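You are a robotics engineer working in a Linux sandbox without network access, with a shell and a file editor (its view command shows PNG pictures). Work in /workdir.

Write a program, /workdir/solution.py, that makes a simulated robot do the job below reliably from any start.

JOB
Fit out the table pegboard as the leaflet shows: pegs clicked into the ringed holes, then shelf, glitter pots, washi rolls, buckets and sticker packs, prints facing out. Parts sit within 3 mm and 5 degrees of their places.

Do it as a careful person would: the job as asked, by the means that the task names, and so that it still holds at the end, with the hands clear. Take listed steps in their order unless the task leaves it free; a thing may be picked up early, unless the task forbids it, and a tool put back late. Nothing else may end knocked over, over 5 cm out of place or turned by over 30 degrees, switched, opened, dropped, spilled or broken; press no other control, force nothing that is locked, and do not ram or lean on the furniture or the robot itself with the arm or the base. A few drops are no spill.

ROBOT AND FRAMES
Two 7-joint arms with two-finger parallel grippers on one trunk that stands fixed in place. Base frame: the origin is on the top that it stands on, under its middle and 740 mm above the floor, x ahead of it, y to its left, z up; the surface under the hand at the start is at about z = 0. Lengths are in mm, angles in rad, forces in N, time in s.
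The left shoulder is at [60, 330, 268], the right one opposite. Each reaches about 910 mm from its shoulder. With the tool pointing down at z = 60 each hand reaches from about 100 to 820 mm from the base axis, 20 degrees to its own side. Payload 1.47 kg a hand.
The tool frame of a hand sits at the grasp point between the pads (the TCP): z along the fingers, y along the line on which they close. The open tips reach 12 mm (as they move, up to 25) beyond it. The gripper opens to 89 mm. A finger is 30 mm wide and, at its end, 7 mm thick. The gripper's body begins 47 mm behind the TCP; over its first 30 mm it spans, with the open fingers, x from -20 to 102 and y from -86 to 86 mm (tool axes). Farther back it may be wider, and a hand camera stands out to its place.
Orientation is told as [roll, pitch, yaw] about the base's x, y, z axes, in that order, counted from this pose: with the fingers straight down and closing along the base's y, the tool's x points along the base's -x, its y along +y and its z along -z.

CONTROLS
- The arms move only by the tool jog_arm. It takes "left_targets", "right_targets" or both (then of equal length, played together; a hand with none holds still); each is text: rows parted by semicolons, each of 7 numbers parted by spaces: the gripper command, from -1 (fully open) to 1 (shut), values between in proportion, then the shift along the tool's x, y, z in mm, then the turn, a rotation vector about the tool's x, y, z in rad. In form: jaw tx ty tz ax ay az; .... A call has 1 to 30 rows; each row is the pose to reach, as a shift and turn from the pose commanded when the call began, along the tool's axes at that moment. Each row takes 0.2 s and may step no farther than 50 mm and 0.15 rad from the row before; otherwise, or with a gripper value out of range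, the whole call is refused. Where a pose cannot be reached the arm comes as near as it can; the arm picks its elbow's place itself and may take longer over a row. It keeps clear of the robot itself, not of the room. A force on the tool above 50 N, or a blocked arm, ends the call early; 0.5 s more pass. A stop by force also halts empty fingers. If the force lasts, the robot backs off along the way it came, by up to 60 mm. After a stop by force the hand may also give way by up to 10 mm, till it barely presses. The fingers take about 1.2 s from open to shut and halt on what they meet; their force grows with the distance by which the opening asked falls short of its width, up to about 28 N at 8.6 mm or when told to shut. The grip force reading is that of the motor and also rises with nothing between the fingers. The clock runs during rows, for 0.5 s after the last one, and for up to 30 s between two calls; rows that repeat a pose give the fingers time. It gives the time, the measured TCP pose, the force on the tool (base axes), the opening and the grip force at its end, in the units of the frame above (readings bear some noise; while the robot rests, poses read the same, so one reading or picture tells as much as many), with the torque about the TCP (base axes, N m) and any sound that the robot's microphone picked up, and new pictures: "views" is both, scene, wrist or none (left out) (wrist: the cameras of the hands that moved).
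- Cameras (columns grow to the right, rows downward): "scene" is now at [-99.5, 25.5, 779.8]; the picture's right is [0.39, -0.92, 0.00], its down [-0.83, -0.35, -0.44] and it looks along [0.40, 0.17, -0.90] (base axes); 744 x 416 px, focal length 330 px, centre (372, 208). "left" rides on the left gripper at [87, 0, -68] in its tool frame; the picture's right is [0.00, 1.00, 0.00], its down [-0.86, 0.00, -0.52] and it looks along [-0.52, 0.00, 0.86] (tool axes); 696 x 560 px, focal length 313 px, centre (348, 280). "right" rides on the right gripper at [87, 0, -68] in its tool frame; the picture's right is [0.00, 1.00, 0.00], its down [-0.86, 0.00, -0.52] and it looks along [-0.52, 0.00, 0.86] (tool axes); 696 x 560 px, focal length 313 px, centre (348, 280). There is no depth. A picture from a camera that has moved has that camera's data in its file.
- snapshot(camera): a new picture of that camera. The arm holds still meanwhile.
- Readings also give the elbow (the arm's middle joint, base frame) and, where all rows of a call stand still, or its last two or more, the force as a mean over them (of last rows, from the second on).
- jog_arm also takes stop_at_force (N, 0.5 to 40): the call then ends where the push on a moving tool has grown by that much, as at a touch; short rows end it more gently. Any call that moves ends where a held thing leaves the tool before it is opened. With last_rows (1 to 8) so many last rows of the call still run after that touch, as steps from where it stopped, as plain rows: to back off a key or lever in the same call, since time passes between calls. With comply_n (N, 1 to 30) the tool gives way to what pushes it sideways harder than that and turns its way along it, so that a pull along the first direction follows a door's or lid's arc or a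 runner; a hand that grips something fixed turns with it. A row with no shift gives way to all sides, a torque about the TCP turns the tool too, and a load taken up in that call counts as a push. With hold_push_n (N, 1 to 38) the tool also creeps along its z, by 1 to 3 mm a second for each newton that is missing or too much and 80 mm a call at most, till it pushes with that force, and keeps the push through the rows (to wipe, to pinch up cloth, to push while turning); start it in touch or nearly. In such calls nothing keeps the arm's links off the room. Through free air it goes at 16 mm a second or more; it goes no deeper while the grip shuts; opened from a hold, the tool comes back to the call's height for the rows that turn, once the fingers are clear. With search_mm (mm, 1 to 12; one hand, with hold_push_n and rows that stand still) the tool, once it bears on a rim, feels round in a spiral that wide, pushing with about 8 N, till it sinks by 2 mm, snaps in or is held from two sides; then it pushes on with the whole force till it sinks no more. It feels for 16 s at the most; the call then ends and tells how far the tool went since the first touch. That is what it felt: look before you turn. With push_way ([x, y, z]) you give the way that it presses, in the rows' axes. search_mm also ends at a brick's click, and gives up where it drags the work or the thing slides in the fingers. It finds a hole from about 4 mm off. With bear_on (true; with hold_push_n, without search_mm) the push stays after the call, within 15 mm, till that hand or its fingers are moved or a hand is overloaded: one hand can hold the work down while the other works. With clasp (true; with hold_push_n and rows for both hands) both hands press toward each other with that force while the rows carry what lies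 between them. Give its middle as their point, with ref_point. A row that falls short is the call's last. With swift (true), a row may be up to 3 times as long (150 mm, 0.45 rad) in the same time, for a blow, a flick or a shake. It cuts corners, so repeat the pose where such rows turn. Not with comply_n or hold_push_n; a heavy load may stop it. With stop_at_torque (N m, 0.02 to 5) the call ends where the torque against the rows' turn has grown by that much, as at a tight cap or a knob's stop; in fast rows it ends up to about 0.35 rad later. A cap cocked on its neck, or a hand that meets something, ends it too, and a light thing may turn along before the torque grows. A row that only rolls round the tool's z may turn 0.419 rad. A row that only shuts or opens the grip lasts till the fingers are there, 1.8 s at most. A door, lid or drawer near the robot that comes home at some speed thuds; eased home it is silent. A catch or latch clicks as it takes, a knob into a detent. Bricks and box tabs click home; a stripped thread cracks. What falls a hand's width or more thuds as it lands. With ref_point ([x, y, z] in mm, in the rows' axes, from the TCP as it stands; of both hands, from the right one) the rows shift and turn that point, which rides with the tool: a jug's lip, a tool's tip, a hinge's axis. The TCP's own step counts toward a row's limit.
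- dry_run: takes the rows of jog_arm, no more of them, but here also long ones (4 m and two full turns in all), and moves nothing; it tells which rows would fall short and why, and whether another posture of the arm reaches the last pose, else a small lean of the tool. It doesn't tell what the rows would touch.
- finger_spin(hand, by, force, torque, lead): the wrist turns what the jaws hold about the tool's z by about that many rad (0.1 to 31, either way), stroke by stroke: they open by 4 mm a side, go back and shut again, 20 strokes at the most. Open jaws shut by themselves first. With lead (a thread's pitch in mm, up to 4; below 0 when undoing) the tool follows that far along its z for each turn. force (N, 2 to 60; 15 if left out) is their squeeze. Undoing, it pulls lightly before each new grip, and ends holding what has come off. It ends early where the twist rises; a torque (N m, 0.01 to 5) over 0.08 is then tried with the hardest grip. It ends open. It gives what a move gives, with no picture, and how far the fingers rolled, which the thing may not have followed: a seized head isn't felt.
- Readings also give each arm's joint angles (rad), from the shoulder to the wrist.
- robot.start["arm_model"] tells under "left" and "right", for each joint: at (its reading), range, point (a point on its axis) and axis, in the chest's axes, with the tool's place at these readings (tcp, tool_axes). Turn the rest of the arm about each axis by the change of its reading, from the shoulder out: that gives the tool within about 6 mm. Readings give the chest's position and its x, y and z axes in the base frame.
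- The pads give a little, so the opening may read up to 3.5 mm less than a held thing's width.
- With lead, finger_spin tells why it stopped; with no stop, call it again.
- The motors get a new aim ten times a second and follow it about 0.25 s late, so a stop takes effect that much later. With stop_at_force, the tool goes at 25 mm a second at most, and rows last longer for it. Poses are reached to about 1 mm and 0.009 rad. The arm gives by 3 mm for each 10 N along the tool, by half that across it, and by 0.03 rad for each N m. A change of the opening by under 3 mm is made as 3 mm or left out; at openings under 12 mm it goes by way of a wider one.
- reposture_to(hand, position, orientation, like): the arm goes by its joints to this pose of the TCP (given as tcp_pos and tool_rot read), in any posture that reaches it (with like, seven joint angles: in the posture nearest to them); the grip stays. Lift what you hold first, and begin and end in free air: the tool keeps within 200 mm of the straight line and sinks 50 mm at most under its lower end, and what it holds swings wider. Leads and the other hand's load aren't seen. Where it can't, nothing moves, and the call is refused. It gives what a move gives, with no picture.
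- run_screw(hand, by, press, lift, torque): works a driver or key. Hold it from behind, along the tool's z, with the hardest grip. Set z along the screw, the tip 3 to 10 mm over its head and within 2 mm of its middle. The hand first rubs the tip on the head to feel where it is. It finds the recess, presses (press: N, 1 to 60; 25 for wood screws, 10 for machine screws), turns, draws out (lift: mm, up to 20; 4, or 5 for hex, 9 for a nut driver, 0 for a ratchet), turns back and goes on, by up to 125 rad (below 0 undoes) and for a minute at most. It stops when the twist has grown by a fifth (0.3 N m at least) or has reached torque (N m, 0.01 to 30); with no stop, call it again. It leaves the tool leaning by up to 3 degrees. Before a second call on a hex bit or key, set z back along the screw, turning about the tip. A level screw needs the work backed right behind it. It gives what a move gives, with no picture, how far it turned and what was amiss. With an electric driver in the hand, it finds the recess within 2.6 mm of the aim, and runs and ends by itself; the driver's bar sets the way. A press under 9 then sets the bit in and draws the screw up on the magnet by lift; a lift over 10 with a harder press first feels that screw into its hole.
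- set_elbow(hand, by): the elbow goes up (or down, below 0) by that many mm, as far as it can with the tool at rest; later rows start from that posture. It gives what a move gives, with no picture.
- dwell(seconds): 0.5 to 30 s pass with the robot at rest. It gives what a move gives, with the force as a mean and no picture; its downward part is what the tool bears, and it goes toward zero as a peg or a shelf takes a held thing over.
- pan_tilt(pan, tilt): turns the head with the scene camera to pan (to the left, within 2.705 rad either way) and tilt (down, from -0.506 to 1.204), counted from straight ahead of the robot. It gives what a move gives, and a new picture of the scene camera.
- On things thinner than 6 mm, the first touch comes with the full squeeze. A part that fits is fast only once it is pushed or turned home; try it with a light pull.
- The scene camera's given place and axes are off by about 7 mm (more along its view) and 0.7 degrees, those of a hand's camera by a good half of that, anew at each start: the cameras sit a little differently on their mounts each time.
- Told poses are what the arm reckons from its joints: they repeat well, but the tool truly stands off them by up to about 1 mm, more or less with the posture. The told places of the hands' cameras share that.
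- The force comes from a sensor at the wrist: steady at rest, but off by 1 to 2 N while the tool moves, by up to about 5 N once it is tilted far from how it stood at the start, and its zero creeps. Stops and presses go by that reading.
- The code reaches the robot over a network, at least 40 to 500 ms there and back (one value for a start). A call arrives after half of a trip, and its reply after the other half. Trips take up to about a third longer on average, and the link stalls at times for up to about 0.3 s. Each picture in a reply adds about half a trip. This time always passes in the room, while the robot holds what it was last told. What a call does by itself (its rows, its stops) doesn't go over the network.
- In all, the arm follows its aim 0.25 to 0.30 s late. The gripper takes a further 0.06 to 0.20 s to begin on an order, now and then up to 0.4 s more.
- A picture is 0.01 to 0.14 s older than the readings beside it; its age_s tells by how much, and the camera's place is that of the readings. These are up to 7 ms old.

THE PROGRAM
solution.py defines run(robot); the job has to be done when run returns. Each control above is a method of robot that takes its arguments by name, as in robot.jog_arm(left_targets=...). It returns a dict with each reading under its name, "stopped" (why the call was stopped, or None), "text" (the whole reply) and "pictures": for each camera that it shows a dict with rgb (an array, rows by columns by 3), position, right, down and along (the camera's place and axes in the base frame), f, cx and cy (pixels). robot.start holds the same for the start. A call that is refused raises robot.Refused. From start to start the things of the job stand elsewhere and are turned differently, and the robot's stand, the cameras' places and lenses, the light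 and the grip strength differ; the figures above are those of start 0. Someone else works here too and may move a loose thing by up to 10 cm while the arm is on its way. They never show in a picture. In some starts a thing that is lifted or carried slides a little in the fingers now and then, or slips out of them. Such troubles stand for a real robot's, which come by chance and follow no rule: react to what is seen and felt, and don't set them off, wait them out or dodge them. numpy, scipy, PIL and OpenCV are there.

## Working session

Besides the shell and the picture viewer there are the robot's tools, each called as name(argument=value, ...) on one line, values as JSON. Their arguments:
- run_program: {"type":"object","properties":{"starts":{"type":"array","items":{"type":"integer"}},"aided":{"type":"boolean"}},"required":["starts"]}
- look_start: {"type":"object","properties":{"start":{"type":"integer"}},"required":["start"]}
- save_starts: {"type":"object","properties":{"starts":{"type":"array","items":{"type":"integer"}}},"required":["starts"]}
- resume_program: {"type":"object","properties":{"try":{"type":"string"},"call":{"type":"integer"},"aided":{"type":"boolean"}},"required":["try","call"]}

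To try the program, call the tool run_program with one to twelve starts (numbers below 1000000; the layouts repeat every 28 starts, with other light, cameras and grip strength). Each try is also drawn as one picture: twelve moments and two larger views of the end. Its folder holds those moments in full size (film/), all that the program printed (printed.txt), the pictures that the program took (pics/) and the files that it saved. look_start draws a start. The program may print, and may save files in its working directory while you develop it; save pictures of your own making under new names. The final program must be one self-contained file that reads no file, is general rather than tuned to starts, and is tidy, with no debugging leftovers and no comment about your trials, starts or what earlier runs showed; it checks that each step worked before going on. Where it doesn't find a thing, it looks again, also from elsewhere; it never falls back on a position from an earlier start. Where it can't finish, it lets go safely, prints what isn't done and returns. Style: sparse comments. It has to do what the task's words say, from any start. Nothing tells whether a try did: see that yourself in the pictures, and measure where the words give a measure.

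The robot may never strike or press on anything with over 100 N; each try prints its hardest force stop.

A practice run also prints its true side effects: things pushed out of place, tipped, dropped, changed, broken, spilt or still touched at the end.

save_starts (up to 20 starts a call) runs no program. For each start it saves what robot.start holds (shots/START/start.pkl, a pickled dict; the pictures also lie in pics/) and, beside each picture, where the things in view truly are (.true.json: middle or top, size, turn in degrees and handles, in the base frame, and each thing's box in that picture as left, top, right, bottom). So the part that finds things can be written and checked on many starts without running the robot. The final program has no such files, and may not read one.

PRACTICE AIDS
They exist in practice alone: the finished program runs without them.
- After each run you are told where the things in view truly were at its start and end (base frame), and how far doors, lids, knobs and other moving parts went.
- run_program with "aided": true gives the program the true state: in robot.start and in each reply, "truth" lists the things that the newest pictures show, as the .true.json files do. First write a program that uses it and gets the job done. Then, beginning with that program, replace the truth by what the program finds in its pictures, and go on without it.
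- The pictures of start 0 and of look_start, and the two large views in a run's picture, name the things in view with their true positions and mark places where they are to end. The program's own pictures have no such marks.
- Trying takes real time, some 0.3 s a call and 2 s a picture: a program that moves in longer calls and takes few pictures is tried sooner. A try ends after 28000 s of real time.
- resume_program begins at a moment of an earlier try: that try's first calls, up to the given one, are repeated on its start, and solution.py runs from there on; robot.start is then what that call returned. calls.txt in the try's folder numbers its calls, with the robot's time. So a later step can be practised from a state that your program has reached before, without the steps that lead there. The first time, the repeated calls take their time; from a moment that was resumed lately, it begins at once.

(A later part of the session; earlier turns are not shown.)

run_program(starts=[224,209,211,212,214,215,217,219,220,228], aided=true)

```text
start 224: the program ran to its end; ended at 927 s after 377 calls; force stops 0; side effects: none; picture: runs/030_start224/film.png
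truly, at the start (base frame, mm): pot shelf middle [266.0, 529.0, 15.0], turned -96.0 degrees; gold glitter pot middle [403.0, 341.0, 28.0], turned -8.0 degrees; pink glitter pot middle [329.0, 371.0, 28.0], turned 72.0 degrees; blue glitter pot middle [390.0, 299.0, 28.0], turned -10.0 degrees; black dotted washi roll middle [64.0, -211.0, 8.0], turned 40.0 degrees; pink dotted washi roll middle [248.0, -98.0, 14.0], turned 157.0 degrees; teal dotted washi roll middle [140.0, -7.0, 8.0], turned 154.0 degrees; teal mini bucket middle [349.0, -174.0, 54.0], turned 39.0 degrees; red mini bucket middle [370.0, -44.0, 54.0], turned 90.0 degrees; star sticker pack middle [445.0, -195.0, 53.0], turned -90.0 degrees; dot sticker pack middle [445.0, -85.0, 53.0], turned -90.0 degrees; beech peg middle [377.0, 497.0, 49.0], turned 82.0 degrees; beech peg middle [371.0, 452.0, 49.0], turned 82.0 degrees; beech peg middle [365.0, 408.0, 49.0], turned 82.0 degrees; beech peg middle [421.0, 491.0, 49.0], turned 82.0 degrees; beech peg middle [416.0, 446.0, 49.0], turned 82.0 degrees
truly, at the end (base frame, mm): pot shelf middle [266.0, 529.0, 15.0], turned -96.0 degrees; gold glitter pot middle [403.0, 341.0, 28.0], turned -8.0 degrees; pink glitter pot middle [329.0, 371.0, 28.0], turned 72.0 degrees; blue glitter pot middle [390.0, 299.0, 28.0], turned -10.0 degrees; black dotted washi roll middle [64.0, -211.0, 8.0], turned 40.0 degrees; pink dotted washi roll middle [248.0, -98.0, 14.0], turned 157.0 degrees; teal dotted washi roll middle [140.0, -7.0, 8.0], turned 154.0 degrees; teal mini bucket middle [349.0, -174.0, 54.0], turned 39.0 degrees; red mini bucket middle [370.0, -44.0, 54.0], turned 90.0 degrees; star sticker pack middle [439.0, -195.0, 54.0], turned -90.0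 degrees; dot sticker pack middle [435.0, -85.0, 53.0], turned -90.0 degrees; beech peg middle [377.0, 497.0, 49.0], turned 82.0 degrees; beech peg middle [371.0, 452.0, 49.0], turned 82.0 degrees; beech peg middle [551.0, 340.0, 100.0], turned -89.0 degrees; beech peg middle [421.0, 491.0, 49.0], turned 82.0 degrees; beech peg middle [551.0, -80.0, 170.0], turned -89.0 degrees
Not done: peg 2 (what it rests on is not in place).
Not done: peg 3 (what it rests on is not in place).
Not done: peg 4 (what it rests on is not in place).
Not done: peg 6 (what it rests on is not in place).
Not done: peg 7 (what it rests on is not in place).
Not done: shelf (what it rests on is not in place).
Not done: gold pot (what it rests on is not in place).
Not done: pink pot (what it rests on is not in place).
Not done: blue pot (what it rests on is not in place).
Not done: black roll (what it rests on is not in place).
Not done: pink roll (what it rests on is not in place).
Not done: teal roll (what it rests on is not in place).
Not done: teal bucket (what it rests on is not in place).
Not done: red bucket (what it rests on is not in place).
Not done: star pack (what it rests on is not in place).
Not done: dot pack (what it rests on is not in place).

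start 209: the program ran to its end; ended at 1113 s after 455 calls; force stops 0; side effects: none; picture: runs/030_start209/film.png
truly, at the start (base frame, mm): pot shelf middle [169.0, 464.0, 15.0], turned -27.0 degrees; gold glitter pot middle [458.0, 424.0, 28.0], turned 90.0 degrees; pink glitter pot middle [306.0, 426.0, 28.0], turned -41.0 degrees; blue glitter pot middle [386.0, 412.0, 28.0], turned 112.0 degrees; black dotted washi roll middle [182.0, 26.0, 8.0], turned -82.0 degrees; pink dotted washi roll middle [110.0, -19.0, 8.0], turned -54.0 degrees; teal dotted washi roll middle [257.0, -40.0, 14.0], turned 90.0 degrees; teal mini bucket middle [322.0, -97.0, 54.0], turned 93.0 degrees; red mini bucket middle [313.0, 58.0, 54.0], turned 136.0 degrees; star sticker pack middle [445.0, -95.0, 53.0], turned -90.0 degrees; dot sticker pack middle [439.0, 15.0, 54.0], turned -90.0 degrees; beech peg middle [364.0, 590.0, 49.0], turned 90.0 degrees; beech peg middle [364.0, 545.0, 49.0], turned 90.0 degrees; beech peg middle [363.0, 500.0, 49.0], turned 90.0 degrees; beech peg middle [409.0, 590.0, 49.0], turned 90.0 degrees; beech peg middle [409.0, 545.0, 49.0], turned 90.0 degrees
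truly, at the end (base frame, mm): pot shelf middle [169.0, 464.0, 15.0], turned -27.0 degrees; gold glitter pot middle [458.0, 424.0, 28.0], turned 90.0 degrees; blue glitter pot middle [385.0, 411.0, 28.0], turned 112.0 degrees; black dotted washi roll middle [182.0, 26.0, 8.0], turned -82.0 degrees; pink dotted washi roll middle [110.0, -19.0, 8.0], turned -54.0 degrees; teal dotted washi roll middle [257.0, -40.0, 14.0], turned 90.0 degrees; teal mini bucket middle [322.0, -97.0, 54.0], turned 93.0 degrees; red mini bucket middle [313.0, 58.0, 54.0], turned 136.0 degrees; star sticker pack middle [445.0, -95.0, 53.0], turned -90.0 degrees; dot sticker pack middle [439.0, 15.0, 54.0], turned -90.0 degrees; beech peg middle [551.0, 300.0, 100.0], turned 90.0 degrees; beech peg middle [551.0, 370.0, 100.0], turned 91.0 degrees; beech peg middle [551.0, 440.0, 100.0], turned 90.0 degrees; beech peg middle [409.0, 590.0, 49.0], turned 90.0 degrees; beech peg middle [409.0, 545.0, 49.0], turned 90.0 degrees; beech peg middle [408.0, 500.0, 49.0], turned 90.0 degrees
   !! the right arm did not get through (stopped in row 15 (right hand): the held thing left the tool; the commanded pose is now the measured one) [203.75   2.92] call 148
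Not done: peg 4 (what it rests on is not in place).
Not done: peg 5 (what it rests on is not in place).
Not done: peg 6 (what it rests on is not in place).
Not done: peg 7 (what it rests on is not in place).
Not done: shelf (what it rests on is not in place).
Not done: gold pot (what it rests on is not in place).
Not done: pink pot (what it rests on is not in place).
Not done: blue pot (what it rests on is not in place).
Not done: black roll (what it rests on is not in place).
Not done: pink roll (what it rests on is not in place).
Not done: teal roll (what it rests on is not in place).
Not done: teal bucket (what it rests on is not in place).
Not done: red bucket (what it rests on is not in place).
Not done: star pack (what it rests on is not in place).
Not done: dot pack (what it rests on is not in place).

start 211: the program ran to its end; ended at 2886 s after 1083 calls; force stops 0; side effects: none; picture: runs/030_start211/film.png
truly, at the start (base frame, mm): pot shelf middle [253.0, 557.0, 16.0], turned 98.0 degrees; gold glitter pot middle [459.0, 400.0, 28.0], turned 78.0 degrees; pink glitter pot middle [307.0, 415.0, 28.0], turned -26.0 degrees; blue glitter pot middle [380.0, 457.0, 28.0], turned 167.0 degrees; black dotted washi roll middle [129.0, 3.0, 8.0], turned 140.0 degrees; pink dotted washi roll middle [277.0, 3.0, 14.0], turned -117.0 degrees; teal dotted washi roll middle [133.0, -116.0, 8.0], turned -113.0 degrees; teal mini bucket middle [348.0, -116.0, 54.0], turned -109.0 degrees; red mini bucket middle [371.0, 3.0, 54.0], turned 29.0 degrees; star sticker pack middle [445.0, -95.0, 53.0], turned -90.0 degrees; dot sticker pack middle [445.0, 15.0, 53.0], turned -90.0 degrees; beech peg middle [360.0, 590.0, 49.0], turned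 90.0 degrees; beech peg middle [360.0, 545.0, 49.0], turned 90.0 degrees; beech peg middle [360.0, 500.0, 49.0], turned 90.0 degrees; beech peg middle [405.0, 590.0, 49.0], turned 90.0 degrees; beech peg middle [405.0, 545.0, 49.0], turned 90.0 degrees
truly, at the end (base frame, mm): gold glitter pot middle [459.0, 400.0, 28.0], turned 78.0 degrees; pink glitter pot middle [307.0, 415.0, 28.0], turned -26.0 degrees; blue glitter pot middle [380.0, 457.0, 28.0], turned 167.0 degrees; black dotted washi roll middle [129.0, 3.0, 8.0], turned 140.0 degrees; pink dotted washi roll middle [277.0, 3.0, 14.0], turned -117.0 degrees; teal dotted washi roll middle [133.0, -116.0, 8.0], turned -113.0 degrees; teal mini bucket middle [348.0, -116.0, 54.0], turned -109.0 degrees; red mini bucket middle [371.0, 3.0, 54.0], turned 29.0 degrees; star sticker pack middle [546.0, 159.0, 274.0], turned -90.0 degrees; dot sticker pack middle [445.0, 15.0, 53.0], turned -90.0 degrees; beech peg middle [551.0, 300.0, 100.0], turned -89.0 degrees; beech peg middle [551.0, 440.0, 100.0], turned -90.0 degrees; beech peg middle [405.0, 590.0, 49.0], turned 90.0 degrees; beech peg middle [405.0, 545.0, 49.0], turned 90.0 degrees; beech peg middle [405.0, 500.0, 49.0], turned 90.0 degrees; beech peg middle [551.0, 20.0, 310.0], turned -90.0 degrees
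   !! the left arm did not get through (stopped in row 2 (left hand): the held thing left the tool; the commanded pose is now the measured one) [114.99   0.79] call 286
Not done: peg 2 (what it rests on is not in place).
Not done: peg 4 (what it rests on is not in place).
Not done: peg 5 (what it rests on is not in place).
Not done: peg 6 (what it rests on is not in place).
Not done: peg 7 (it is not to be found).
Not done: shelf (what it rests on is not in place).
Not done: gold pot (what it rests on is not in place).
Not done: pink pot (what it rests on is not in place).
Not done: blue pot (what it rests on is not in place).
Not done: black roll (what it rests on is not in place).
Not done: pink roll (what it rests on is not in place).
Not done: teal roll (what it rests on is not in place).
Not done: teal bucket (what it rests on is not in place).
Not done: red bucket (what it rests on is not in place).
Not done: dot pack (what it rests on is not in place).

start 212: the program ran to its end; ended at 2554 s after 969 calls; force stops 0; side effects: none; picture: runs/030_start212/film.png
truly, at the start (base frame, mm): pot shelf middle [229.0, 492.0, 15.0], turned -151.0 degrees; gold glitter pot middle [436.0, 321.0, 28.0], turned -74.0 degrees; pink glitter pot middle [309.0, 349.0, 28.0], turned 47.0 degrees; blue glitter pot middle [383.0, 351.0, 28.0], turned 84.0 degrees; black dotted washi roll middle [86.0, -198.0, 8.0], turned 141.0 degrees; pink dotted washi roll middle [156.0, -79.0, 8.0], turned 5.0 degrees; teal dotted washi roll middle [252.0, -221.0, 14.0], turned 154.0 degrees; teal mini bucket middle [399.0, -113.0, 54.0], turned 90.0 degrees; red mini bucket middle [360.0, -31.0, 54.0], turned -62.0 degrees; star sticker pack middle [452.0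, -183.0, 53.0], turned -89.0 degrees; dot sticker pack middle [450.0, -73.0, 53.0], turned -89.0 degrees; beech peg middle [366.0, 519.0, 49.0], turned 84.0 degrees; beech peg middle [361.0, 474.0, 49.0], turned 84.0 degrees; beech peg middle [356.0, 429.0, 49.0], turned 84.0 degrees; beech peg middle [410.0, 514.0, 49.0], turned 84.0 degrees; beech peg middle [405.0, 469.0, 49.0], turned 84.0 degrees
truly, at the end (base frame, mm): pot shelf middle [229.0, 492.0, 15.0], turned -151.0 degrees; gold glitter pot middle [436.0, 321.0, 28.0], turned -74.0 degrees; pink glitter pot middle [309.0, 349.0, 28.0], turned 47.0 degrees; blue glitter pot middle [383.0, 351.0, 28.0], turned 84.0 degrees; black dotted washi roll middle [86.0, -198.0, 8.0], turned 141.0 degrees; pink dotted washi roll middle [156.0, -79.0, 8.0], turned 5.0 degrees; teal dotted washi roll middle [252.0, -221.0, 14.0], turned 154.0 degrees; teal mini bucket middle [397.0, -114.0, 54.0], turned 91.0 degrees; red mini bucket middle [360.0, -31.0, 54.0], turned -62.0 degrees; star sticker pack middle [452.0, -183.0, 53.0], turned -89.0 degrees; dot sticker pack middle [545.0, -80.0, 274.0], turned -90.0 degrees; beech peg middle [560.0, -92.0, 15.0], turned 163.0 degrees; beech peg middle [356.0, 430.0, 49.0], turned 84.0 degrees; beech peg middle [543.0, 344.0, 236.0], turned 88.0 degrees; beech peg middle [406.0, 469.0, 49.0], turned 84.0 degrees; beech peg middle [551.0, 60.0, 170.0], turned 91.0 degrees
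Not done: peg 1 (what it rests on is not in place).
Not done: peg 2 (it is not to be found).
Not done: peg 3 (what it rests on is not in place).
Not done: peg 5 (what it rests on is not in place).
Not done: peg 7 (what it rests on is not in place).
Not done: shelf (what it rests on is not in place).
Not done: gold pot (what it rests on is not in place).
Not done: pink pot (what it rests on is not in place).
Not done: blue pot (what it rests on is not in place).
Not done: black roll (what it rests on is not in place).
Not done: pink roll (what it rests on is not in place).
Not done: teal roll (what it rests on is not in place).
Not done: teal bucket (what it rests on is not in place).
Not done: red bucket (what it rests on is not in place).
Not done: star pack (what it rests on is not in place).

start 214: the program ran to its end; ended at 1050 s after 461 calls; force stops 0; side effects: none; picture: runs/030_start214/film.png
truly, at the start (base frame, mm): pot shelf middle [158.0, 67.0, 16.0], turned -10.0 degrees; gold glitter pot middle [367.0, 38.0, 28.0], turned 78.0 degrees; pink glitter pot middle [253.0, 152.0, 28.0], turned -126.0 degrees; blue glitter pot middle [304.0, 64.0, 28.0], turned 172.0 degrees; black dotted washi roll middle [208.0, -398.0, 14.0], turned -112.0 degrees; pink dotted washi roll middle [207.0, -312.0, 14.0], turned 90.0 degrees; teal mini bucket middle [332.0, -434.0, 54.0], turned 130.0 degrees; red mini bucket middle [315.0, -302.0, 54.0], turned -12.0 degrees; star sticker pack middle [395.0, -445.0, 53.0], turned -90.0 degrees; dot sticker pack middle [395.0, -335.0, 53.0], turned -90.0 degrees; beech peg middle [308.0, 219.0, 49.0], turned 78.0 degrees; beech peg middle [299.0, 175.0, 49.0], turned 78.0 degrees; beech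 peg middle [289.0, 131.0, 49.0], turned 78.0 degrees; beech peg middle [352.0, 210.0, 49.0], turned 78.0 degrees; beech peg middle [343.0, 166.0, 49.0], turned 78.0 degrees; beech peg middle [333.0, 122.0, 49.0], turned 78.0 degrees
truly, at the end (base frame, mm): pot shelf middle [158.0, 67.0, 16.0], turned -10.0 degrees; gold glitter pot middle [367.0, 38.0, 28.0], turned 78.0 degrees; pink glitter pot middle [253.0, 152.0, 28.0], turned -126.0 degrees; blue glitter pot middle [305.0, 64.0, 28.0], turned 172.0 degrees; black dotted washi roll middle [208.0, -398.0, 14.0], turned -112.0 degrees; pink dotted washi roll middle [207.0, -312.0, 14.0], turned 90.0 degrees; teal dotted washi roll middle [63.0, -463.0, 8.0], turned 49.0 degrees; teal mini bucket middle [332.0, -434.0, 54.0], turned 130.0 degrees; red mini bucket middle [315.0, -302.0, 54.0], turned -12.0 degrees; star sticker pack middle [395.0, -445.0, 53.0], turned -90.0 degrees; dot sticker pack middle [389.0, -335.0, 54.0], turned -90.0 degrees; beech peg middle [501.0, -50.0, 100.0], turned 92.0 degrees; beech peg middle [299.0, 175.0, 49.0], turned 78.0 degrees; beech peg middle [501.0, 90.0, 100.0], turned 90.0 degrees; beech peg middle [352.0, 210.0, 49.0], turned 78.0 degrees; beech peg middle [343.0, 166.0, 49.0], turned 78.0 degrees
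Not done: peg 2 (what it rests on is not in place).
Not done: peg 5 (what it rests on is not in place).
Not done: peg 6 (what it rests on is not in place).
Not done: peg 7 (what it rests on is not in place).
Not done: shelf (what it rests on is not in place).
Not done: gold pot (what it rests on is not in place).
Not done: pink pot (what it rests on is not in place).
Not done: blue pot (what it rests on is not in place).
Not done: black roll (what it rests on is not in place).
Not done: pink roll (what it rests on is not in place).
Not done: teal roll (what it rests on is not in place).
Not done: teal bucket (what it rests on is not in place).
Not done: red bucket (what it rests on is not in place).
Not done: star pack (what it rests on is not in place).
Not done: dot pack (what it rests on is not in place).

start 215: the program ran to its end; ended at 3458 s after 1121 calls; force stops 0; side effects: pb pack dot is still touched; picture: runs/030_start215/film.png
truly, at the start (base frame, mm): pot shelf middle [143.0, 607.0, 15.0], turned 56.0 degrees; gold glitter pot middle [401.0, 583.0, 28.0], turned 43.0 degrees; pink glitter pot middle [288.0, 576.0, 28.0], turned -17.0 degrees; blue glitter pot middle [347.0, 557.0, 28.0], turned 93.0 degrees; black dotted washi roll middle [62.0, 140.0, 8.0], turned 99.0 degrees; pink dotted washi roll middle [209.0, 166.0, 14.0], turned -99.0 degrees; teal dotted washi roll middle [92.0, 210.0, 8.0], turned 86.0 degrees; teal mini bucket middle [329.0, 38.0, 54.0], turned 165.0 degrees; red mini bucket middle [279.0, 219.0, 54.0], turned -72.0 degrees; star sticker pack middle [401.0, 75.0, 53.0], turned -90.0 degrees; dot sticker pack middle [401.0, 185.0, 53.0], turned -90.0 degrees; beech peg middle [302.0,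 720.0, 49.0], turned 93.0 degrees; beech peg middle [304.0, 675.0, 49.0], turned 93.0 degrees; beech peg middle [307.0, 630.0, 49.0], turned 93.0 degrees; beech peg middle [347.0, 722.0, 49.0], turned 93.0 degrees; beech peg middle [349.0, 678.0, 49.0], turned 93.0 degrees
truly, at the end (base frame, mm): pot shelf middle [143.0, 607.0, 15.0], turned 56.0 degrees; gold glitter pot middle [391.0, 540.0, 28.0], turned 43.0 degrees; pink glitter pot middle [288.0, 576.0, 28.0], turned -17.0 degrees; blue glitter pot middle [347.0, 557.0, 28.0], turned 93.0 degrees; black dotted washi roll middle [36.0, 135.0, 8.0], turned 96.0 degrees; pink dotted washi roll middle [117.0, 136.0, 14.0], turned -91.0 degrees; teal dotted washi roll middle [26.0, 199.0, 8.0], turned 83.0 degrees; teal mini bucket middle [257.0, 24.0, 54.0], turned 174.0 degrees; red mini bucket middle [187.0, 201.0, 54.0], turned -64.0 degrees; star sticker pack middle [320.0, 73.0, 53.0], turned -81.0 degrees; dot sticker pack middle [288.0, 175.0, 98.0], turned -81.0 degrees; beech peg middle [501.0, 520.0, 100.0], turned -90.0 degrees; beech peg middle [346.0, 723.0, 49.0], turned 93.0 degrees; beech peg middle [349.0, 678.0, 49.0], turned 93.0 degrees; beech peg middle [501.0, 310.0, 170.0], turned 90.0 degrees; beech peg middle [501.0, 170.0, 310.0], turned -89.0 degrees
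   !! the right arm did not get through (None) [10.9   0.03] call 648
Traceback (most recent call last):
  File "solution.py", line 2675, in run
    try: _run(robot)
         ~~~~^^^^^^^
  File "solution.py", line 2530, in run
    job.fit_out()
    ~~~~~~~~~~~^^
  File "solution.py", line 2510, in fit_out
    self.work_on(part, patient)
    ~~~~~~~~~~~~^^^^^^^^^^^^^^^
  File "solution.py", line 2696, in <lambda>
    Job.work_on=lambda j,p,a:_work(j,p,a) if p.fallen and all(n.hung for n in p.needs) or p in CHOSEN and p.kind is PEG else None
                             ~~~~~^^^^^^^
  File "solution.py", line 2498, in work_on
    self.advance(part)
    ~~~~~~~~~~~~^^^^^^
  File "solution.py", line 2614, in g
    b=before(self,*a,**k) if before else None
      ~~~~~~^^^^^^^^^^^^^
  File "solution.py", line 2682, in _cap
    if j.rig.now['time']>CAP: raise RuntimeError('time cap')
                              ^^^^^^^^^^^^^^^^^^^^^^^^^^^^^^
RuntimeError: time cap

start 217: the program ran to its end; ended at 2610 s after 966 calls; force stops 0; side effects: none; picture: runs/030_start217/film.png
truly, at the start (base frame, mm): pot shelf middle [237.0, 340.0, 18.0], turned 69.0 degrees; gold glitter pot middle [406.0, 163.0, 28.0], turned 123.0 degrees; pink glitter pot middle [330.0, 376.0, 28.0], turned 170.0 degrees; blue glitter pot middle [308.0, 327.0, 28.0], turned -68.0 degrees; black dotted washi roll middle [278.0, -145.0, 14.0], turned 9.0 degrees; pink dotted washi roll middle [66.0, -133.0, 8.0], turned 81.0 degrees; teal dotted washi roll middle [248.0, -221.0, 14.0], turned 24.0 degrees; teal mini bucket middle [362.0, -324.0, 54.0], turned 45.0 degrees; red mini bucket middle [357.0, -192.0, 54.0], turned 141.0 degrees; star sticker pack middle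 [445.0, -295.0, 53.0], turned -90.0 degrees; dot sticker pack middle [445.0, -185.0, 53.0], turned -90.0 degrees; beech peg middle [366.0, 368.0, 49.0], turned 72.0 degrees; beech peg middle [353.0, 325.0, 49.0], turned 72.0 degrees; beech peg middle [339.0, 282.0, 49.0], turned 72.0 degrees; beech peg middle [409.0, 354.0, 49.0], turned 72.0 degrees; beech peg middle [395.0, 311.0, 49.0], turned 72.0 degrees
truly, at the end (base frame, mm): pot shelf middle [237.0, 340.0, 18.0], turned 69.0 degrees; gold glitter pot middle [407.0, 163.0, 28.0], turned 123.0 degrees; pink glitter pot middle [330.0, 376.0, 28.0], turned 170.0 degrees; blue glitter pot middle [308.0, 327.0, 28.0], turned -68.0 degrees; black dotted washi roll middle [279.0, -142.0, 14.0], turned 10.0 degrees; pink dotted washi roll middle [66.0, -133.0, 8.0], turned 81.0 degrees; teal dotted washi roll middle [250.0, -218.0, 14.0], turned 25.0 degrees; teal mini bucket middle [366.0, -319.0, 54.0], turned 46.0 degrees; red mini bucket middle [359.0, -188.0, 54.0], turned 142.0 degrees; star sticker pack middle [546.0, -41.0, 274.0], turned -90.0 degrees; dot sticker pack middle [437.0, -179.0, 53.0], turned -89.0 degrees; beech peg middle [366.0, 368.0, 49.0], turned 72.0 degrees; beech peg middle [353.0, 325.0, 49.0], turned 72.0 degrees; beech peg middle [551.0, 100.0, 240.0], turned -89.0 degrees; beech peg middle [409.0, 354.0, 49.0], turned 72.0 degrees; beech peg middle [551.0, -179.0, 170.0], turned -91.0 degrees
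Not done: peg 1 (the hands can't get at it).
Not done: peg 2 (what it rests on is not in place).
Not done: peg 3 (what it rests on is not in place).
Not done: peg 4 (what it rests on is not in place).
Not done: peg 6 (what it rests on is not in place).
Not done: shelf (what it rests on is not in place).
Not done: gold pot (what it rests on is not in place).
Not done: pink pot (what it rests on is not in place).
Not done: blue pot (what it rests on is not in place).
Not done: black roll (what it rests on is not in place).
Not done: pink roll (what it rests on is not in place).
Not done: teal roll (what it rests on is not in place).
Not done: teal bucket (what it rests on is not in place).
Not done: red bucket (what it rests on is not in place).
Not done: dot pack (what it rests on is not in place).

start 219: the program ran to its end; ended at 2339 s after 770 calls; force stops 0; side effects: none; picture: runs/030_start219/film.png
truly, at the start (base frame, mm): pot shelf middle [175.0, 558.0, 15.0], turned 37.0 degrees; gold glitter pot middle [311.0, 670.0, 28.0], turned 136.0 degrees; pink glitter pot middle [330.0, 473.0, 28.0], turned 175.0 degrees; blue glitter pot middle [386.0, 511.0, 28.0], turned -170.0 degrees; black dotted washi roll middle [133.0, 85.0, 8.0], turned -173.0 degrees; pink dotted washi roll middle [134.0, 193.0, 8.0], turned -143.0 degrees; teal dotted washi roll middle [272.0, -19.0, 14.0], turned 117.0 degrees; teal mini bucket middle [395.0, 53.0, 54.0], turned 71.0 degrees; red mini bucket middle [358.0, 171.0, 54.0], turned 70.0 degrees; star sticker pack middle [449.0, 16.0, 53.0], turned -91.0 degrees; dot sticker pack middle [451.0, 126.0, 53.0], turned -91.0 degrees; beech peg middle [352.0, 659.0, 49.0], turned 87.0 degrees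; beech peg middle [350.0, 615.0, 49.0], turned 87.0 degrees; beech peg middle [348.0, 570.0, 49.0], turned 87.0 degrees; beech peg middle [397.0, 657.0, 49.0], turned 87.0 degrees; beech peg middle [395.0, 612.0, 49.0], turned 87.0 degrees
truly, at the end (base frame, mm): pot shelf middle [175.0, 558.0, 15.0], turned 37.0 degrees; gold glitter pot middle [311.0, 669.0, 28.0], turned 136.0 degrees; pink glitter pot middle [330.0, 473.0, 28.0], turned 175.0 degrees; blue glitter pot middle [386.0, 511.0, 28.0], turned -170.0 degrees; black dotted washi roll middle [133.0, 85.0, 8.0], turned -173.0 degrees; pink dotted washi roll middle [134.0, 193.0, 8.0], turned -143.0 degrees; teal dotted washi roll middle [272.0, -19.0, 14.0], turned 117.0 degrees; teal mini bucket middle [395.0, 53.0, 54.0], turned 71.0 degrees; red mini bucket middle [358.0, 171.0, 54.0], turned 70.0 degrees; star sticker pack middle [449.0, 16.0, 53.0], turned -91.0 degrees; dot sticker pack middle [451.0, 126.0, 53.0], turned -91.0 degrees; beech peg middle [353.0, 659.0, 49.0], turned 87.0 degrees; beech peg middle [350.0, 614.0, 49.0], turned 87.0 degrees; beech peg middle [551.0, 540.0, 100.0], turned 89.0 degrees; beech peg middle [551.0, 540.0, 240.0], turned 90.0 degrees; beech peg middle [395.0, 612.0, 49.0], turned 87.0 degrees
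truly, parts that move: door lever turns from 0 (shut) to 40 (open) degrees: -0 at the start, -0 to -0 on the way, -0 at the end
Not done: peg 2 (what it rests on is not in place).
Not done: peg 3 (what it rests on is not in place).
Not done: peg 4 (what it rests on is not in place).
Not done: peg 5 (what it rests on is not in place).
Not done: peg 7 (it is not to be found).
Not done: shelf (what it rests on is not in place).
Not done: gold pot (what it rests on is not in place).
Not done: pink pot (what it rests on is not in place).
Not done: blue pot (what it rests on is not in place).
Not done: black roll (what it rests on is not in place).
Not done: pink roll (what it rests on is not in place).
Not done: teal roll (what it rests on is not in place).
Not done: teal bucket (what it rests on is not in place).
Not done: red bucket (what it rests on is not in place).
Not done: star pack (what it rests on is not in place).
Not done: dot pack (what it rests on is not in place).

start 220: the program ran to its end; ended at 1116 s after 426 calls; force stops 0; side effects: none; picture: runs/030_start220/film.png
truly, at the start (base frame, mm): pot shelf middle [106.0, 686.0, 15.0], turned 128.0 degrees; gold glitter pot middle [371.0, 513.0, 28.0], turned 132.0 degrees; pink glitter pot middle [261.0, 573.0, 28.0], turned -137.0 degrees; blue glitter pot middle [300.0, 517.0, 28.0], turned 74.0 degrees; black dotted washi roll middle [99.0, 215.0, 8.0], turned -133.0 degrees; pink dotted washi roll middle [219.0, 137.0, 14.0], turned -168.0 degrees; teal dotted washi roll middle [26.0, 131.0, 8.0], turned -87.0 degrees; teal mini bucket middle [279.0, 20.0, 54.0], turned -160.0 degrees; red mini bucket middle [291.0, 212.0, 54.0], turned 109.0 degrees; star sticker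 pack middle [395.0, 55.0, 53.0], turned -90.0 degrees; dot sticker pack middle [395.0, 165.0, 53.0], turned -90.0 degrees; beech peg middle [284.0, 718.0, 49.0], turned 87.0 degrees; beech peg middle [282.0, 673.0, 49.0], turned 87.0 degrees; beech peg middle [279.0, 628.0, 49.0], turned 87.0 degrees; beech peg middle [329.0, 715.0, 49.0], turned 87.0 degrees; beech peg middle [327.0, 670.0, 49.0], turned 87.0 degrees
truly, at the end (base frame, mm): pot shelf middle [106.0, 686.0, 15.0], turned 128.0 degrees; black dotted washi roll middle [99.0, 215.0, 8.0], turned -133.0 degrees; pink dotted washi roll middle [219.0, 137.0, 14.0], turned -168.0 degrees; teal dotted washi roll middle [26.0, 131.0, 8.0], turned -87.0 degrees; teal mini bucket middle [279.0, 20.0, 54.0], turned -160.0 degrees; red mini bucket middle [291.0, 212.0, 54.0], turned 109.0 degrees; star sticker pack middle [395.0, 55.0, 53.0], turned -90.0 degrees; dot sticker pack middle [395.0, 165.0, 53.0], turned -90.0 degrees; beech peg middle [501.0, 590.0, 240.0], turned 90.0 degrees; beech peg middle [501.0, 170.0, 170.0], turned 89.0 degrees; beech peg middle [501.0, 170.0, 310.0], turned 89.0 degrees; beech peg middle [501.0, 310.0, 310.0], turned -89.0 degrees
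Not done: peg 1 (what it rests on is not in place).
Not done: peg 2 (what it rests on is not in place).
Not done: peg 3 (what it rests on is not in place).
Not done: peg 4 (what it rests on is not in place).
Not done: peg 7 (what it rests on is not in place).
Not done: shelf (what it rests on is not in place).
Not done: gold pot (what it rests on is not in place).
Not done: pink pot (what it rests on is not in place).
Not done: blue pot (what it rests on is not in place).
Not done: black roll (what it rests on is not in place).
Not done: pink roll (what it rests on is not in place).
Not done: teal roll (what it rests on is not in place).
Not done: teal bucket (what it rests on is not in place).
Not done: red bucket (what it rests on is not in place).
Not done: star pack (what it rests on is not in place).
Not done: dot pack (what it rests on is not in place).

start 228: the program ran to its end; ended at 1540 s after 549 calls; force stops 0; side effects: none; picture: runs/030_start228/film.png
truly, at the start (base frame, mm): pot shelf middle [231.0, 47.0, 16.0], turned -123.0 degrees; gold glitter pot middle [451.0, 47.0, 28.0], turned 138.0 degrees; pink glitter pot middle [354.0, -34.0, 28.0], turned -58.0 degrees; blue glitter pot middle [400.0, 3.0, 28.0], turned 107.0 degrees; black dotted washi roll middle [286.0, -449.0, 14.0], turned -82.0 degrees; pink dotted washi roll middle [161.0, -401.0, 8.0], turned 42.0 degrees; teal dotted washi roll middle [174.0, -517.0, 8.0], turned 94.0 degrees; teal mini bucket middle [382.0, -466.0, 54.0], turned 40.0 degrees; red mini bucket middle [384.0, -365.0, 54.0], turned 70.0 degrees; star sticker pack middle [445.0, -495.0, 53.0], turned -90.0 degrees; dot sticker pack middle [445.0, -385.0, 53.0], turned -90.0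 degrees; beech peg middle [318.0, 150.0, 49.0], turned 107.0 degrees; beech peg middle [331.0, 107.0, 49.0], turned 107.0 degrees; beech peg middle [345.0, 64.0, 49.0], turned 107.0 degrees; beech peg middle [361.0, 163.0, 49.0], turned 107.0 degrees; beech peg middle [374.0, 120.0, 49.0], turned 107.0 degrees
truly, at the end (base frame, mm): pot shelf middle [231.0, 47.0, 16.0], turned -123.0 degrees; gold glitter pot middle [451.0, 47.0, 28.0], turned 138.0 degrees; pink glitter pot middle [354.0, -34.0, 28.0], turned -58.0 degrees; blue glitter pot middle [400.0, 3.0, 28.0], turned 107.0 degrees; black dotted washi roll middle [286.0, -449.0, 14.0], turned -82.0 degrees; pink dotted washi roll middle [161.0, -401.0, 8.0], turned 42.0 degrees; teal dotted washi roll middle [174.0, -517.0, 8.0], turned 94.0 degrees; teal mini bucket middle [382.0, -466.0, 54.0], turned 40.0 degrees; red mini bucket middle [384.0, -365.0, 54.0], turned 70.0 degrees; star sticker pack middle [445.0, -495.0, 53.0], turned -90.0 degrees; dot sticker pack middle [445.0, -385.0, 53.0], turned -90.0 degrees; beech peg middle [551.0, -100.0, 99.0], turned 89.0 degrees; beech peg middle [331.0, 107.0, 49.0], turned 107.0 degrees; beech peg middle [345.0, 64.0, 49.0], turned 107.0 degrees; beech peg middle [361.0, 163.0, 49.0], turned 107.0 degrees; beech peg middle [374.0, 120.0, 49.0], turned 107.0 degrees
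Not done: peg 1 (what it rests on is not in place).
Not done: peg 2 (what it rests on is not in place).
Not done: peg 4 (what it rests on is not in place).
Not done: peg 5 (what it rests on is not in place).
Not done: peg 6 (what it rests on is not in place).
Not done: peg 7 (what it rests on is not in place).
Not done: peg 9 (it is not to be found).
Not done: shelf (what it rests on is not in place).
Not done: gold pot (what it rests on is not in place).
Not done: pink pot (what it rests on is not in place).
Not done: blue pot (what it rests on is not in place).
Not done: black roll (what it rests on is not in place).
Not done: pink roll (what it rests on is not in place).
Not done: teal roll (what it rests on is not in place).
Not done: teal bucket (what it rests on is not in place).
Not done: red bucket (what it rests on is not in place).
Not done: star pack (what it rests on is not in place).
Not done: dot pack (what it rests on is not in place).
```

```bash
cd /workdir; python tmp/dr.py 030; cat tmp/pv.py
```

```text
209 dev peg 1 498 440 100  .80@481,452,17
209 dev peg 2 449 446 139  .70@409,414,15 p24 H P !expect !fail
209 NAT peg 2 341 218 74  .78@330,166,6 g5 P OK
209 dev peg 3 465 19 137  .74@502,14,13 p36 H P OK
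211 dev peg 1 443 648 148  .74@326,672,3 p1 S !look g5 .69@279,195,2 !pick p34 H P OK
211 dev peg 3 498 302 100  .74@523,364,6 p17 !fail .75@537,362,6 p27 H !expect !fail
211 NAT peg 3 526 365 98  .73@503,367,2 p1 S g5 P OK
211 dev peg 7 468 -93 131  .63@522,-73,12 .60@522,-73,12
212 dev peg 2 500 -153 149  .61@558,-91,15 .72@556,-90,17
212 dev peg 4 505 225 161  .74@492,218,6 g5 P OK
212 dev peg 6 498 340 240  .73@559,255,6 .77@559,255,6 SL .76@540,257,6 p44 H P !assure
212 NAT peg 6 550 340 240 hung !glide
214 dev peg 1 416 -362 129  .77@446,-360,18 p26 !fail p26 H P OK
214 dev peg 3 284 42 117  .66@264,40,31 g4 .62@259,29,60 !pick g2 !fail x x x .61@245,40,35 g5 P OK
214 dev peg 4 449 -189 170  .77@398,-241,6 p46 H P OK
215 dev peg 2 451 520 100  .81@372,478,13 g5 !clear_for g5 P !assure
215 NAT peg 2 502 519 100 hung 
215 dev peg 4 420 172 141  .68@425,184,13 .78@425,185,12
215 dev peg 8 375 696 206  .76@472,762,6 g6 P OK
217 dev peg 1 468 -260 131  x x !look !look !look !look x x x x x !seek
217 dev peg 5 501 -179 169  .72@488,-190,17 .70@488,-189,18 g6 P !assure
217 NAT peg 5 551 -179 170 hung 
217 dev peg 7 457 245 158  .68@514,-288,11 .71@515,-289,13 SL .69@510,-283,10 .71@511,-282,11 SL .64@515,-288,11 .66@514,-287,11 SL .71@514,-278,10 .72@512,-281,13 SL .69@518,-271,8 .72@514,-275,11
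219 dev peg 1 287 706 108  .76@283,658,16 p8 S g6 P OK
219 dev peg 6 498 57 135  .65@524,57,17 x x x .60@525,58,17 SL .66@534,70,18 .68@533,75,17 p1 !fail .61@534,66,18 p9 S g6 P OK
219 dev peg 7 501 400 240  x x x x x x x !seek
220 dev peg 5 452 171 168  .78@481,230,2 .73@480,233,13 g5 !fail .73@479,233,6 g6 P OK
220 dev peg 6 366 117 131  .79@282,129,12 g5 !fail .79@315,88,12 p0 S g6 P OK
220 dev peg 9 438 293 279  .76@384,342,3 p24 !clear_for p3 H P OK
224 dev peg 1 464 -188 129  .62@492,-167,13 p24 H P OK
224 dev peg 5 496 -80 173  .73@484,-64,18 p21 !fail .70@485,-72,19 p21 H P OK
224 dev peg 9 494 -80 309  .68@466,-22,15 p34 H P OK
228 dev peg 3 498 -100 99  .75@498,-102,6 g5 P !assure
228 NAT peg 3 551 -100 100 hung !glide !fail
228 dev peg 8 487 -189 307  .73@525,-273,6 g5 P !call !back_out P OK
228 dev peg 9 496 -456 147  x x x x x x x !seek x x x x x x x !seek x x x x x x x !seek !seek !seek !seek
# pv.py cols scale start:view[:x,y,z] ... raw pictures (brightened), marking a point; env RUN
import sys,os,glob; sys.path.insert(0,'tmp')
from dbg import *
R=os.environ.get('RUN','026'); ims=[]; C={}
for a in sys.argv[3:]:
    s,v,*ps=a.split(':'); D=C.get(s) or C.setdefault(s,load_run(f'runs/{R}_start{s}')); V=D['view'](int(v))
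    im=np.clip(V.rgb*float(os.environ.get('GAIN',1.25)),0,255).astype(np.uint8); cv2.putText(im,f'{s}:{v}',(5,20),0,.7,(255,0,255),2)
    for p in ps:
        uv=V.pixels(apply(inv(V.pose),np.array(p.split(','),float))); cv2.circle(im,tuple(uv.astype(int).tolist()),22,(255,0,255),1)
    ims.append(im)
sheet(ims,int(sys.argv[1]),sc=float(sys.argv[2]))
```

```bash
cd /workdir && grep '>>>' runs/030_start215/log.txt | grep -v 'search\|find ' | sed 's/>>> //; s/  */ /g' | cut -c1-150 | sed -n '18,110p'
```

```text
 place t281 #104 cost 1.9
 slid v21l True L0.67 arm [0. 0. 0.] est-true [ 1.2 0.5 -0.4] yaw -90 tilt 91
 measure v22l,23r L0.67 slide [-0.3 -0. -0.6 0.1 -0.8 0.2] arm [0. 0. 0.] w 11.9 est-true [1. 0.3 0.2] yaw -90 tilt 91
 !trouble it slipped out of the fingers assure
 DROP peg 2 #131 at [502. 519. 100.] hung True
press peg 2 t336 #131 left cost 4.3 ?
 feel stopped #150 stopped in row 6 (left hand): the force on the tool changed by as much [-12.3 0.7 -0.8] [-0.6 0.8 -0.3]
 press True True
pick peg 4 t402 #153 left cost 7.5 g2
 confirm v27l True L0.65 moved [-0.4 -0.2 0. ] -
 place t429 #165 cost 4.8
 slid v28l False L0.69 arm [-0.6 -0.1 0.7] -
nook [121. 41. 142.]
 !trouble dev drop _open
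 DROP peg 4 #177 at [420. 172. 141.] hung False
 SEEK peg 4 #177 fallen True near [420.5 171.7 141.13]
 verify 0.68 [424.8 184.4 12.9 -72. 68.1 71.3]
 hunt cpu 36 t 64 found True
 SEEK peg 4 #196 fallen True near [424.8 184.42 12.94]
 verify 0.78 [425.1 185.3 12. -71.6 67.7 71.6]
 hunt cpu 15 t 53 found True
pick dot pack t575 #209 left cost 9.7 p62
 confirm v37l,38l False L0.36 moved [0. 0. 0.] est-true [11.6 -1.3 1.8] yaw -90 tilt 7
 SEEK dot pack #221 fallen False near [402.63 183.7 54.84]
 verify 0.52 [470.2 159.6 16.7 83.8 -11.5 11.3]
 verify 0.56 [ 548.3 263.6 18.1 -29.4 -95.7 -107.3]
 verify 0.54 [189.4 515.2 111.2 -3.8 -94.4 10.1]
 verify 0.51 [136.7 95.2 12.5 86.1 2.8 -1.6]
 hunt cpu 78 t 205 found True
 !trouble it was not where it had been pick
pick peg 4 t820 #281 left cost 13.5 p41
 confirm v53l,54l False L0.24 moved [0. 0. 0.] -
 SEEK peg 4 #293 fallen True near [425.05 185.27 12. ]
 verify 0.00 None
 review gold pot v60l,61l moved [ -9. -43. 0.] est-true [0.4 0. 0.3] yaw 43 tilt 0
 verify 0.00 None
 verify 0.00 None
 verify 0.00 None
 verify 0.00 None
 verify 0.00 None
 verify 0.00 None
 hunt cpu 102 t 348 found False
 !trouble it is not to be found seek
pick peg 8 t1198 #400 left cost 4.3 g2
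 confirm v80l True L0.68 moved [ 1. 1.3 -0.4] -
 place t1220 #409 cost 2.3
 !trouble dev drop _open
 !trouble dev drop fail
 DROP peg 8 #413 at [375. 696. 206.] hung False
 SEEK peg 8 #413 fallen True near [375.48 696.22 206.1 ]
 verify 0.76 [472. 762. 6. 88. 54.9 -88. ]
 hunt cpu 17 t 35 found True
pick peg 8 t1266 #426 left cost 5.6 g6
 confirm v85l,86l True L0.77 moved [ 0.4 0.2 -0. ] -
 place t1296 #440 cost 1.5
 slid v87l False L0.55 arm [-0.3 -0. -0.1] -
 seat 1 [ 5.5 -0. -1.3] [-0.5 0.2 -0.9]
pick peg 9 t1318 #448 left cost 3.2 g0
 confirm v88l True L0.68 moved [-0.3 0.4 -0.5] -
 place t1339 #457 cost 2.4
 slid v89l True L0.73 arm [-0.4 0.5 -0.5] -
 measure v90l,91r L0.78 slide [ 0.5 0.3 -0.7 -0. -0.3 0. ] arm [-0.3 0.5 -0.4] w 11.9 -
 seat 1 [-0.7 -0.7 -0.4] [-1.4 0.5 -0.2]
 SEEK peg 4 #479 fallen True near [425.05 185.27 12. ]
 verify 0.71 [425.1 185.1 12. 66.9 70.8 -66.9]
 hunt cpu 51 t 146 found True
pick peg 4 t1534 #517 left cost 14.5 p11
 confirm v100l,101l False L0.49 moved [0. 0. 0.] -
 SEEK peg 4 #534 fallen True near [425.12 185.14 12. ]
 review teal bucket v102l,103l moved [-45. -4. 0.] est-true [-0.1 -1.3 0.4] yaw 168 tilt 0
 review red bucket v102l,103l moved [-53. -3. -0.] est-true [-0.6 -0.2 0.1] yaw -70 tilt 0
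 review pink roll v104l,105l moved [-59. -6. -5.] est-true [-7.9 0. -6.5] yaw -97 tilt 0
 verify 0.69 [338.2 184.9 2.2 -69.6 66.8 71.8]
 hunt cpu 40 t 47 found True
 !trouble it was not where it had been pick
 SEEK peg 4 #550 fallen True near [338.19 184.92 2.22]
 verify 0.68 [343.7 157.3 13.5 66.5 70. -67.5]
 hunt cpu 15 t 42 found True
pick peg 4 t1688 #564 right cost 7.3 g5
 confirm v110r True L0.66 moved [-5. -0.2 -1.5] -
 feel stopped #575 stopped in row 7 (right hand): the force on the tool changed by as muc [-0.3 11.1 24.4] [-0.2 -0.7 0.2]
 !trouble the fingers missed it fail
 SEEK peg 4 #578 fallen True near [338.67 157.04 12. ]
 review red bucket v113l,114l moved [-3. -0. 0.] est-true [-0.2 -0. 0.8] yaw -70 tilt 0
 verify 0.65 [342.8 172.6 13.1 66.6 70.2 -67.4]
 hunt cpu 26 t 68 found True
pick peg 4 t1798 #595 left cost 5.6 g5
 confirm v115l,116l False L0.48 moved [0. 0. 0.] -
 SEEK peg 4 #604 fallen True near [342.81 172.57 13.14]
 review teal bucket v117l,118l moved [19. 4. 0.] est-true [0.1 0.2 0.7] yaw 170 tilt 0
 review red bucket v117l,118l moved [13. 2. 0.] est-true [-0. -0.3 0.9] yaw -68 tilt 0
 verify 0.64 [360.6 165.1 6.5 -72.3 63.6 76.1]
 hunt cpu 40 t 53 found True
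```

```bash
cd /workdir && f(){ grep '>>>' runs/030_start$1/log.txt | sed 's/>>> //; s/  */ /g; s/\[ /[/g' | cut -c1-130; }; f 211 | grep -A200 'DROP peg 7' | grep -v 'search\|find \|slid\|measure\|seat\| place' | head -70; echo ======; f 212 | grep -A200 'DROP peg 2' | grep -v 'search\|find \|slid\|measure' | head -110
```

```text
 DROP peg 7 #402 at [468. -93. 131.] hung False
 SEEK peg 7 #402 fallen True near [467.52 -93.3 131.2 ]
 review star pack v62l,63l moved [-10. -1. 2.] est-true [-1.1 0.4 2. ] yaw -90 tilt 0
 verify 0.63 [521.7 -73.3 11.5 -57.5 65. 68. ]
 hunt cpu 16 t 81 found True
 SEEK peg 7 #430 fallen True near [521.74 -73.28 11.54]
 verify 0.60 [521.7 -73. 12.4 82. 72.3 -69.3]
 hunt cpu 17 t 60 found True
pick star pack t1153 #449 right cost 8.1 p30
 confirm v73r,74r True L0.74 moved [0.2 0. -0.4] est-true [0.8 1.3 -0.5] yaw -90 tilt 0
 set_down t1182 #463 cost 3.2
 feel stopped #472 stopped in row 6 (right hand): the force on the tool changed by as muc [0.1 -0.2 6.9] [0.3 0.2 0.1]
pick peg 7 t1207 #474 right cost 13.9 p35
 confirm v77r,78r True L0.77 moved [-0.3 0.2 0. ] -
 feel stopped #488 stopped in row 2 (right hand): the force on the tool changed by as muc [-1.9 -1.3 3. ] [0.7 0. 0.4]
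 !trouble the fingers missed it fail
 SEEK peg 7 #491 fallen True near [521.39 -72.75 12.39]
 verify 0.59 [521.7 -73.2 11.9 82.1 72.2 -69.4]
 hunt cpu 14 t 47 found True
pick peg 7 t1290 #512 left cost 14.9 p25
 confirm v85l,86l True L0.86 moved [-0.3 -1.6 -0. ] -
 feel stopped #527 None [-0.4 -1.2 2.7] [-2.5 0.8 5.1]
 !trouble the fingers missed it fail
 SEEK peg 7 #530 fallen True near [521.34 -74.77 11.9 ]
 verify 0.61 [523.7 -68.5 6.1 81.3 71.5 -70. ]
 hunt cpu 45 t 112 found True
 SEEK peg 7 #562 fallen True near [523.7 -68.48 6.14]
 review red bucket v99r,100r moved [-2. 4. 0.] est-true [-0.9 3.5 0.6] yaw 29 tilt 0
 verify 0.00 None
 verify 0.00 None
 review red bucket v105l,106l moved [1. -4. 0.] est-true [0. -0.2 0.8] yaw 29 tilt 0
 verify 0.00 None
 verify 0.00 None
 verify 0.60 [521.5 -72.8 12. -58.2 65.9 67.4]
 hunt cpu 71 t 226 found True
pick peg 7 t1675 #634 right cost 15.5 p25
 confirm v113r,114r True L0.85 moved [0. -0.6 0.7] -
 feel stopped #656 stopped in row 2 (right hand): the force on the tool changed by as muc [-1.1 -0.3 2.5] [0.2 -0.1 0.8]
 !trouble the fingers missed it fail
 SEEK peg 7 #660 fallen True near [521.5 -73.35 12.63]
 verify 0.00 None
 verify 0.00 None
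 verify 0.00 None
 verify 0.00 None
 verify 0.00 None
 review star pack v135l,136l moved [-1. -1. -3.] est-true [0.1 0.2 -0.3] yaw -90 tilt 90
 verify 0.00 None
 hunt cpu 90 t 306 found False
 !trouble it is not to be found seek
pick peg 8 t2032 #775 left cost 3.0 g0
 confirm v138l True L0.68 moved [-0.3 0.3 0.1] -
pick peg 9 t2080 #794 left cost 2.3 g0
 confirm v140l True L0.70 moved [-0.1 0. -0.4] -
 SEEK peg 7 #819 fallen True near [521.5 -73.35 12.63]
 verify 0.00 None
 review dot pack v153l,154l moved [-2. -3. -0.] est-true [-0.2 0.2 0.6] yaw -90 tilt 7
 verify 0.00 None
 verify 0.00 None
 verify 0.00 None
 hunt cpu 54 t 228 found False
 !trouble it is not to be found seek
 SEEK peg 7 #893 fallen True near [521.5 -73.35 12.63]
======
 DROP peg 2 #81 at [500. -153. 149.] hung False
 SEEK peg 2 #81 fallen True near [499.79 -152.83 149.12]
 verify 0.61 [558.3 -91.4 15.3 65.4 55.9 -82.1]
 hunt cpu 37 t 100 found True
 SEEK peg 2 #107 fallen True near [558.27 -91.38 15.33]
 verify 0.72 [555.9 -90.2 17.3 -72.1 78.7 61.2]
 hunt cpu 27 t 64 found True
pick dot pack t392 #125 right cost 8.5 p62
 confirm v24r,25r True L0.75 moved [1.3 -0.4 0. ] est-true [-0.6 -0.7 0.2] yaw -89 tilt 7
 set_down t422 #139 cost 1.9
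 feel stopped #147 stopped in row 6 (right hand): the force on the tool changed by as muc [-0.2 -0.5 8. ] [-0.8 -0.2 2.4]
pick peg 2 t447 #149 right cost 9.9 p17
 confirm v28r,29r True L0.77 moved [2. 0.4 -1.3] est-true [-2.1 2.3 1. ] yaw 163 tilt 103
 !trouble the way to it is not clear clear_for
pick peg 2 t479 #164 right cost 11.4 p27
 confirm v30r,31r True L0.85 moved [0.5 -2. -1.5] est-true [-1.5 0.3 -0.5] yaw 163 tilt 103
 feel stopped #176 stopped in row 2 (right hand): the force on the tool changed by as muc [-1.4 -0.5 3.2] [-0.9 0.1 0.6]
 !trouble the fingers missed it fail
 SEEK peg 2 #179 fallen True near [558.46 -91.73 14.54]
 verify 0.00 None
 verify 0.00 None
 verify 0.60 [558.3 -91.4 14.6 -71. 83.2 56.8]
 hunt cpu 51 t 139 found True
pick peg 2 t642 #221 left cost 13.1 p27
 confirm v43l,44l True L0.80 moved [1.9 0.2 0.7] est-true [0.2 0.8 0.3] yaw 163 tilt 103
 feel stopped #237 stopped in row 2 (left hand): the force on the tool changed by as much [-3. -0.6 3.4] [-1.1 0.1 -0.6]
 !trouble the fingers missed it fail
 SEEK peg 2 #240 fallen True near [560.23 -91.19 15.28]
 review rack tray v51r,52r moved [-2. -5. -0.] no truth
 review star pack v51r,52r moved [-4. -1. -1.] est-true [-4.1 -0.3 0.1] yaw -89 tilt 7
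 verify 0.00 None
 verify 0.00 None
 verify 0.00 None
 review star pack v58l,59l moved [4. 0. 0.] est-true [-0.5 -0.1 0.4] yaw -89 tilt 7
 verify 0.00 None
 review dot pack v61r,62r moved [1. 0. -3.] est-true [-0.4 -0.7 0.6] yaw -90 tilt 90
 verify 0.00 None
 verify 0.00 None
 verify 0.00 None
 hunt cpu 77 t 326 found False
 !trouble it is not to be found seek
pick peg 4 t1020 #343 left cost 3.1 g0
 confirm v70l True L0.69 moved [0.3 -0.5 -0. ] -
 place t1043 #353 cost 1.7
 !trouble dev drop _open
 !trouble dev drop fail
 DROP peg 4 #357 at [505. 225. 161.] hung False
 SEEK peg 4 #357 fallen True near [504.65 225.4 161.19]
 verify 0.74 [492.2 217.9 6. 103.8 38.2 -103.8]
 hunt cpu 14 t 42 found True
pick peg 4 t1098 #376 left cost 4.2 g5
 confirm v75l,76l True L0.75 moved [-0.5 -0.3 0. ] -
 place t1128 #391 cost 0.5
 seat 1 [14.3 0.8 -6.1] [-1.6 -0.4 -1.1]
pick peg 6 t1146 #399 left cost 4.6 g2
 confirm v78l True L0.70 moved [0. 0.2 0.1] est-true [0.1 0.8 -0.3] yaw 84 tilt 0
 place t1184 #421 cost 2.7
 !trouble dev drop _open
 DROP peg 6 #435 at [498. 340. 240.] hung False
 SEEK peg 6 #435 fallen True near [498.17 340.33 239.72]
 verify 0.73 [559.2 254.7 6. -57.3 76.1 57.3]
 hunt cpu 17 t 64 found True
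 SEEK peg 6 #471 fallen True near [559.2 254.73 6. ]
 verify 0.77 [559.4 255. 6. 80.9 60.9 -80.9]
 hunt cpu 18 t 56 found True
 SEEK peg 6 #508 fallen True near [476.07 238.38 6. ]
 verify 0.76 [539.8 257.4 6. -70.2 68.7 70.2]
 hunt cpu 17 t 43 found True
pick peg 6 t1406 #526 left cost 9.4 p44
 confirm v92l,93l True L0.71 moved [-0.1 -0. -0. ] est-true [-0.4 0.4 -0. ] yaw -179 tilt 90
 hand_over t1448 #547 cost 8.3
 place t1484 #561 cost 1.7
 !trouble it slipped out of the fingers assure
 DROP peg 6 #581 at [550. 340. 240.] hung True
press peg 6 t1528 #581 left cost 4.9 ?
 !trouble the right arm met something glide
 feel stopped #599 stopped in row 7 (left hand): the force on the tool changed by as much [-8. 0. -0.9] [-2.4 -1.8 0.3]
 press False True
press peg 6 t1585 #602 left cost 3.7 ?
 feel stopped #608 stopped in row 7 (left hand): the force on the tool changed by as much [-9.1 0.5 -1. ] [-0.7 -0.7 -0.8]
 press True True
pick peg 8 t1602 #611 left cost 3.4 g0
 confirm v101l True L0.72 moved [-0.1 -0.2 0.1] -
 place t1626 #622 cost 1.3
 seat 1 [0.5 -2.3 -0.7] [-2.3 -0.4 -0.4]
pick peg 9 t1648 #631 left cost 2.5 g0
 confirm v103l True L0.73 moved [0.1 -0.1 0.1] -
 place t1673 #641 cost 1.3
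 seat 1 [-0. -1. -0.6] [-2.5 -0.7 -1.1]
 SEEK peg 2 #651 fallen True near [560.23 -91.19 15.28]
 verify 0.00 None
 verify 0.00 None
```

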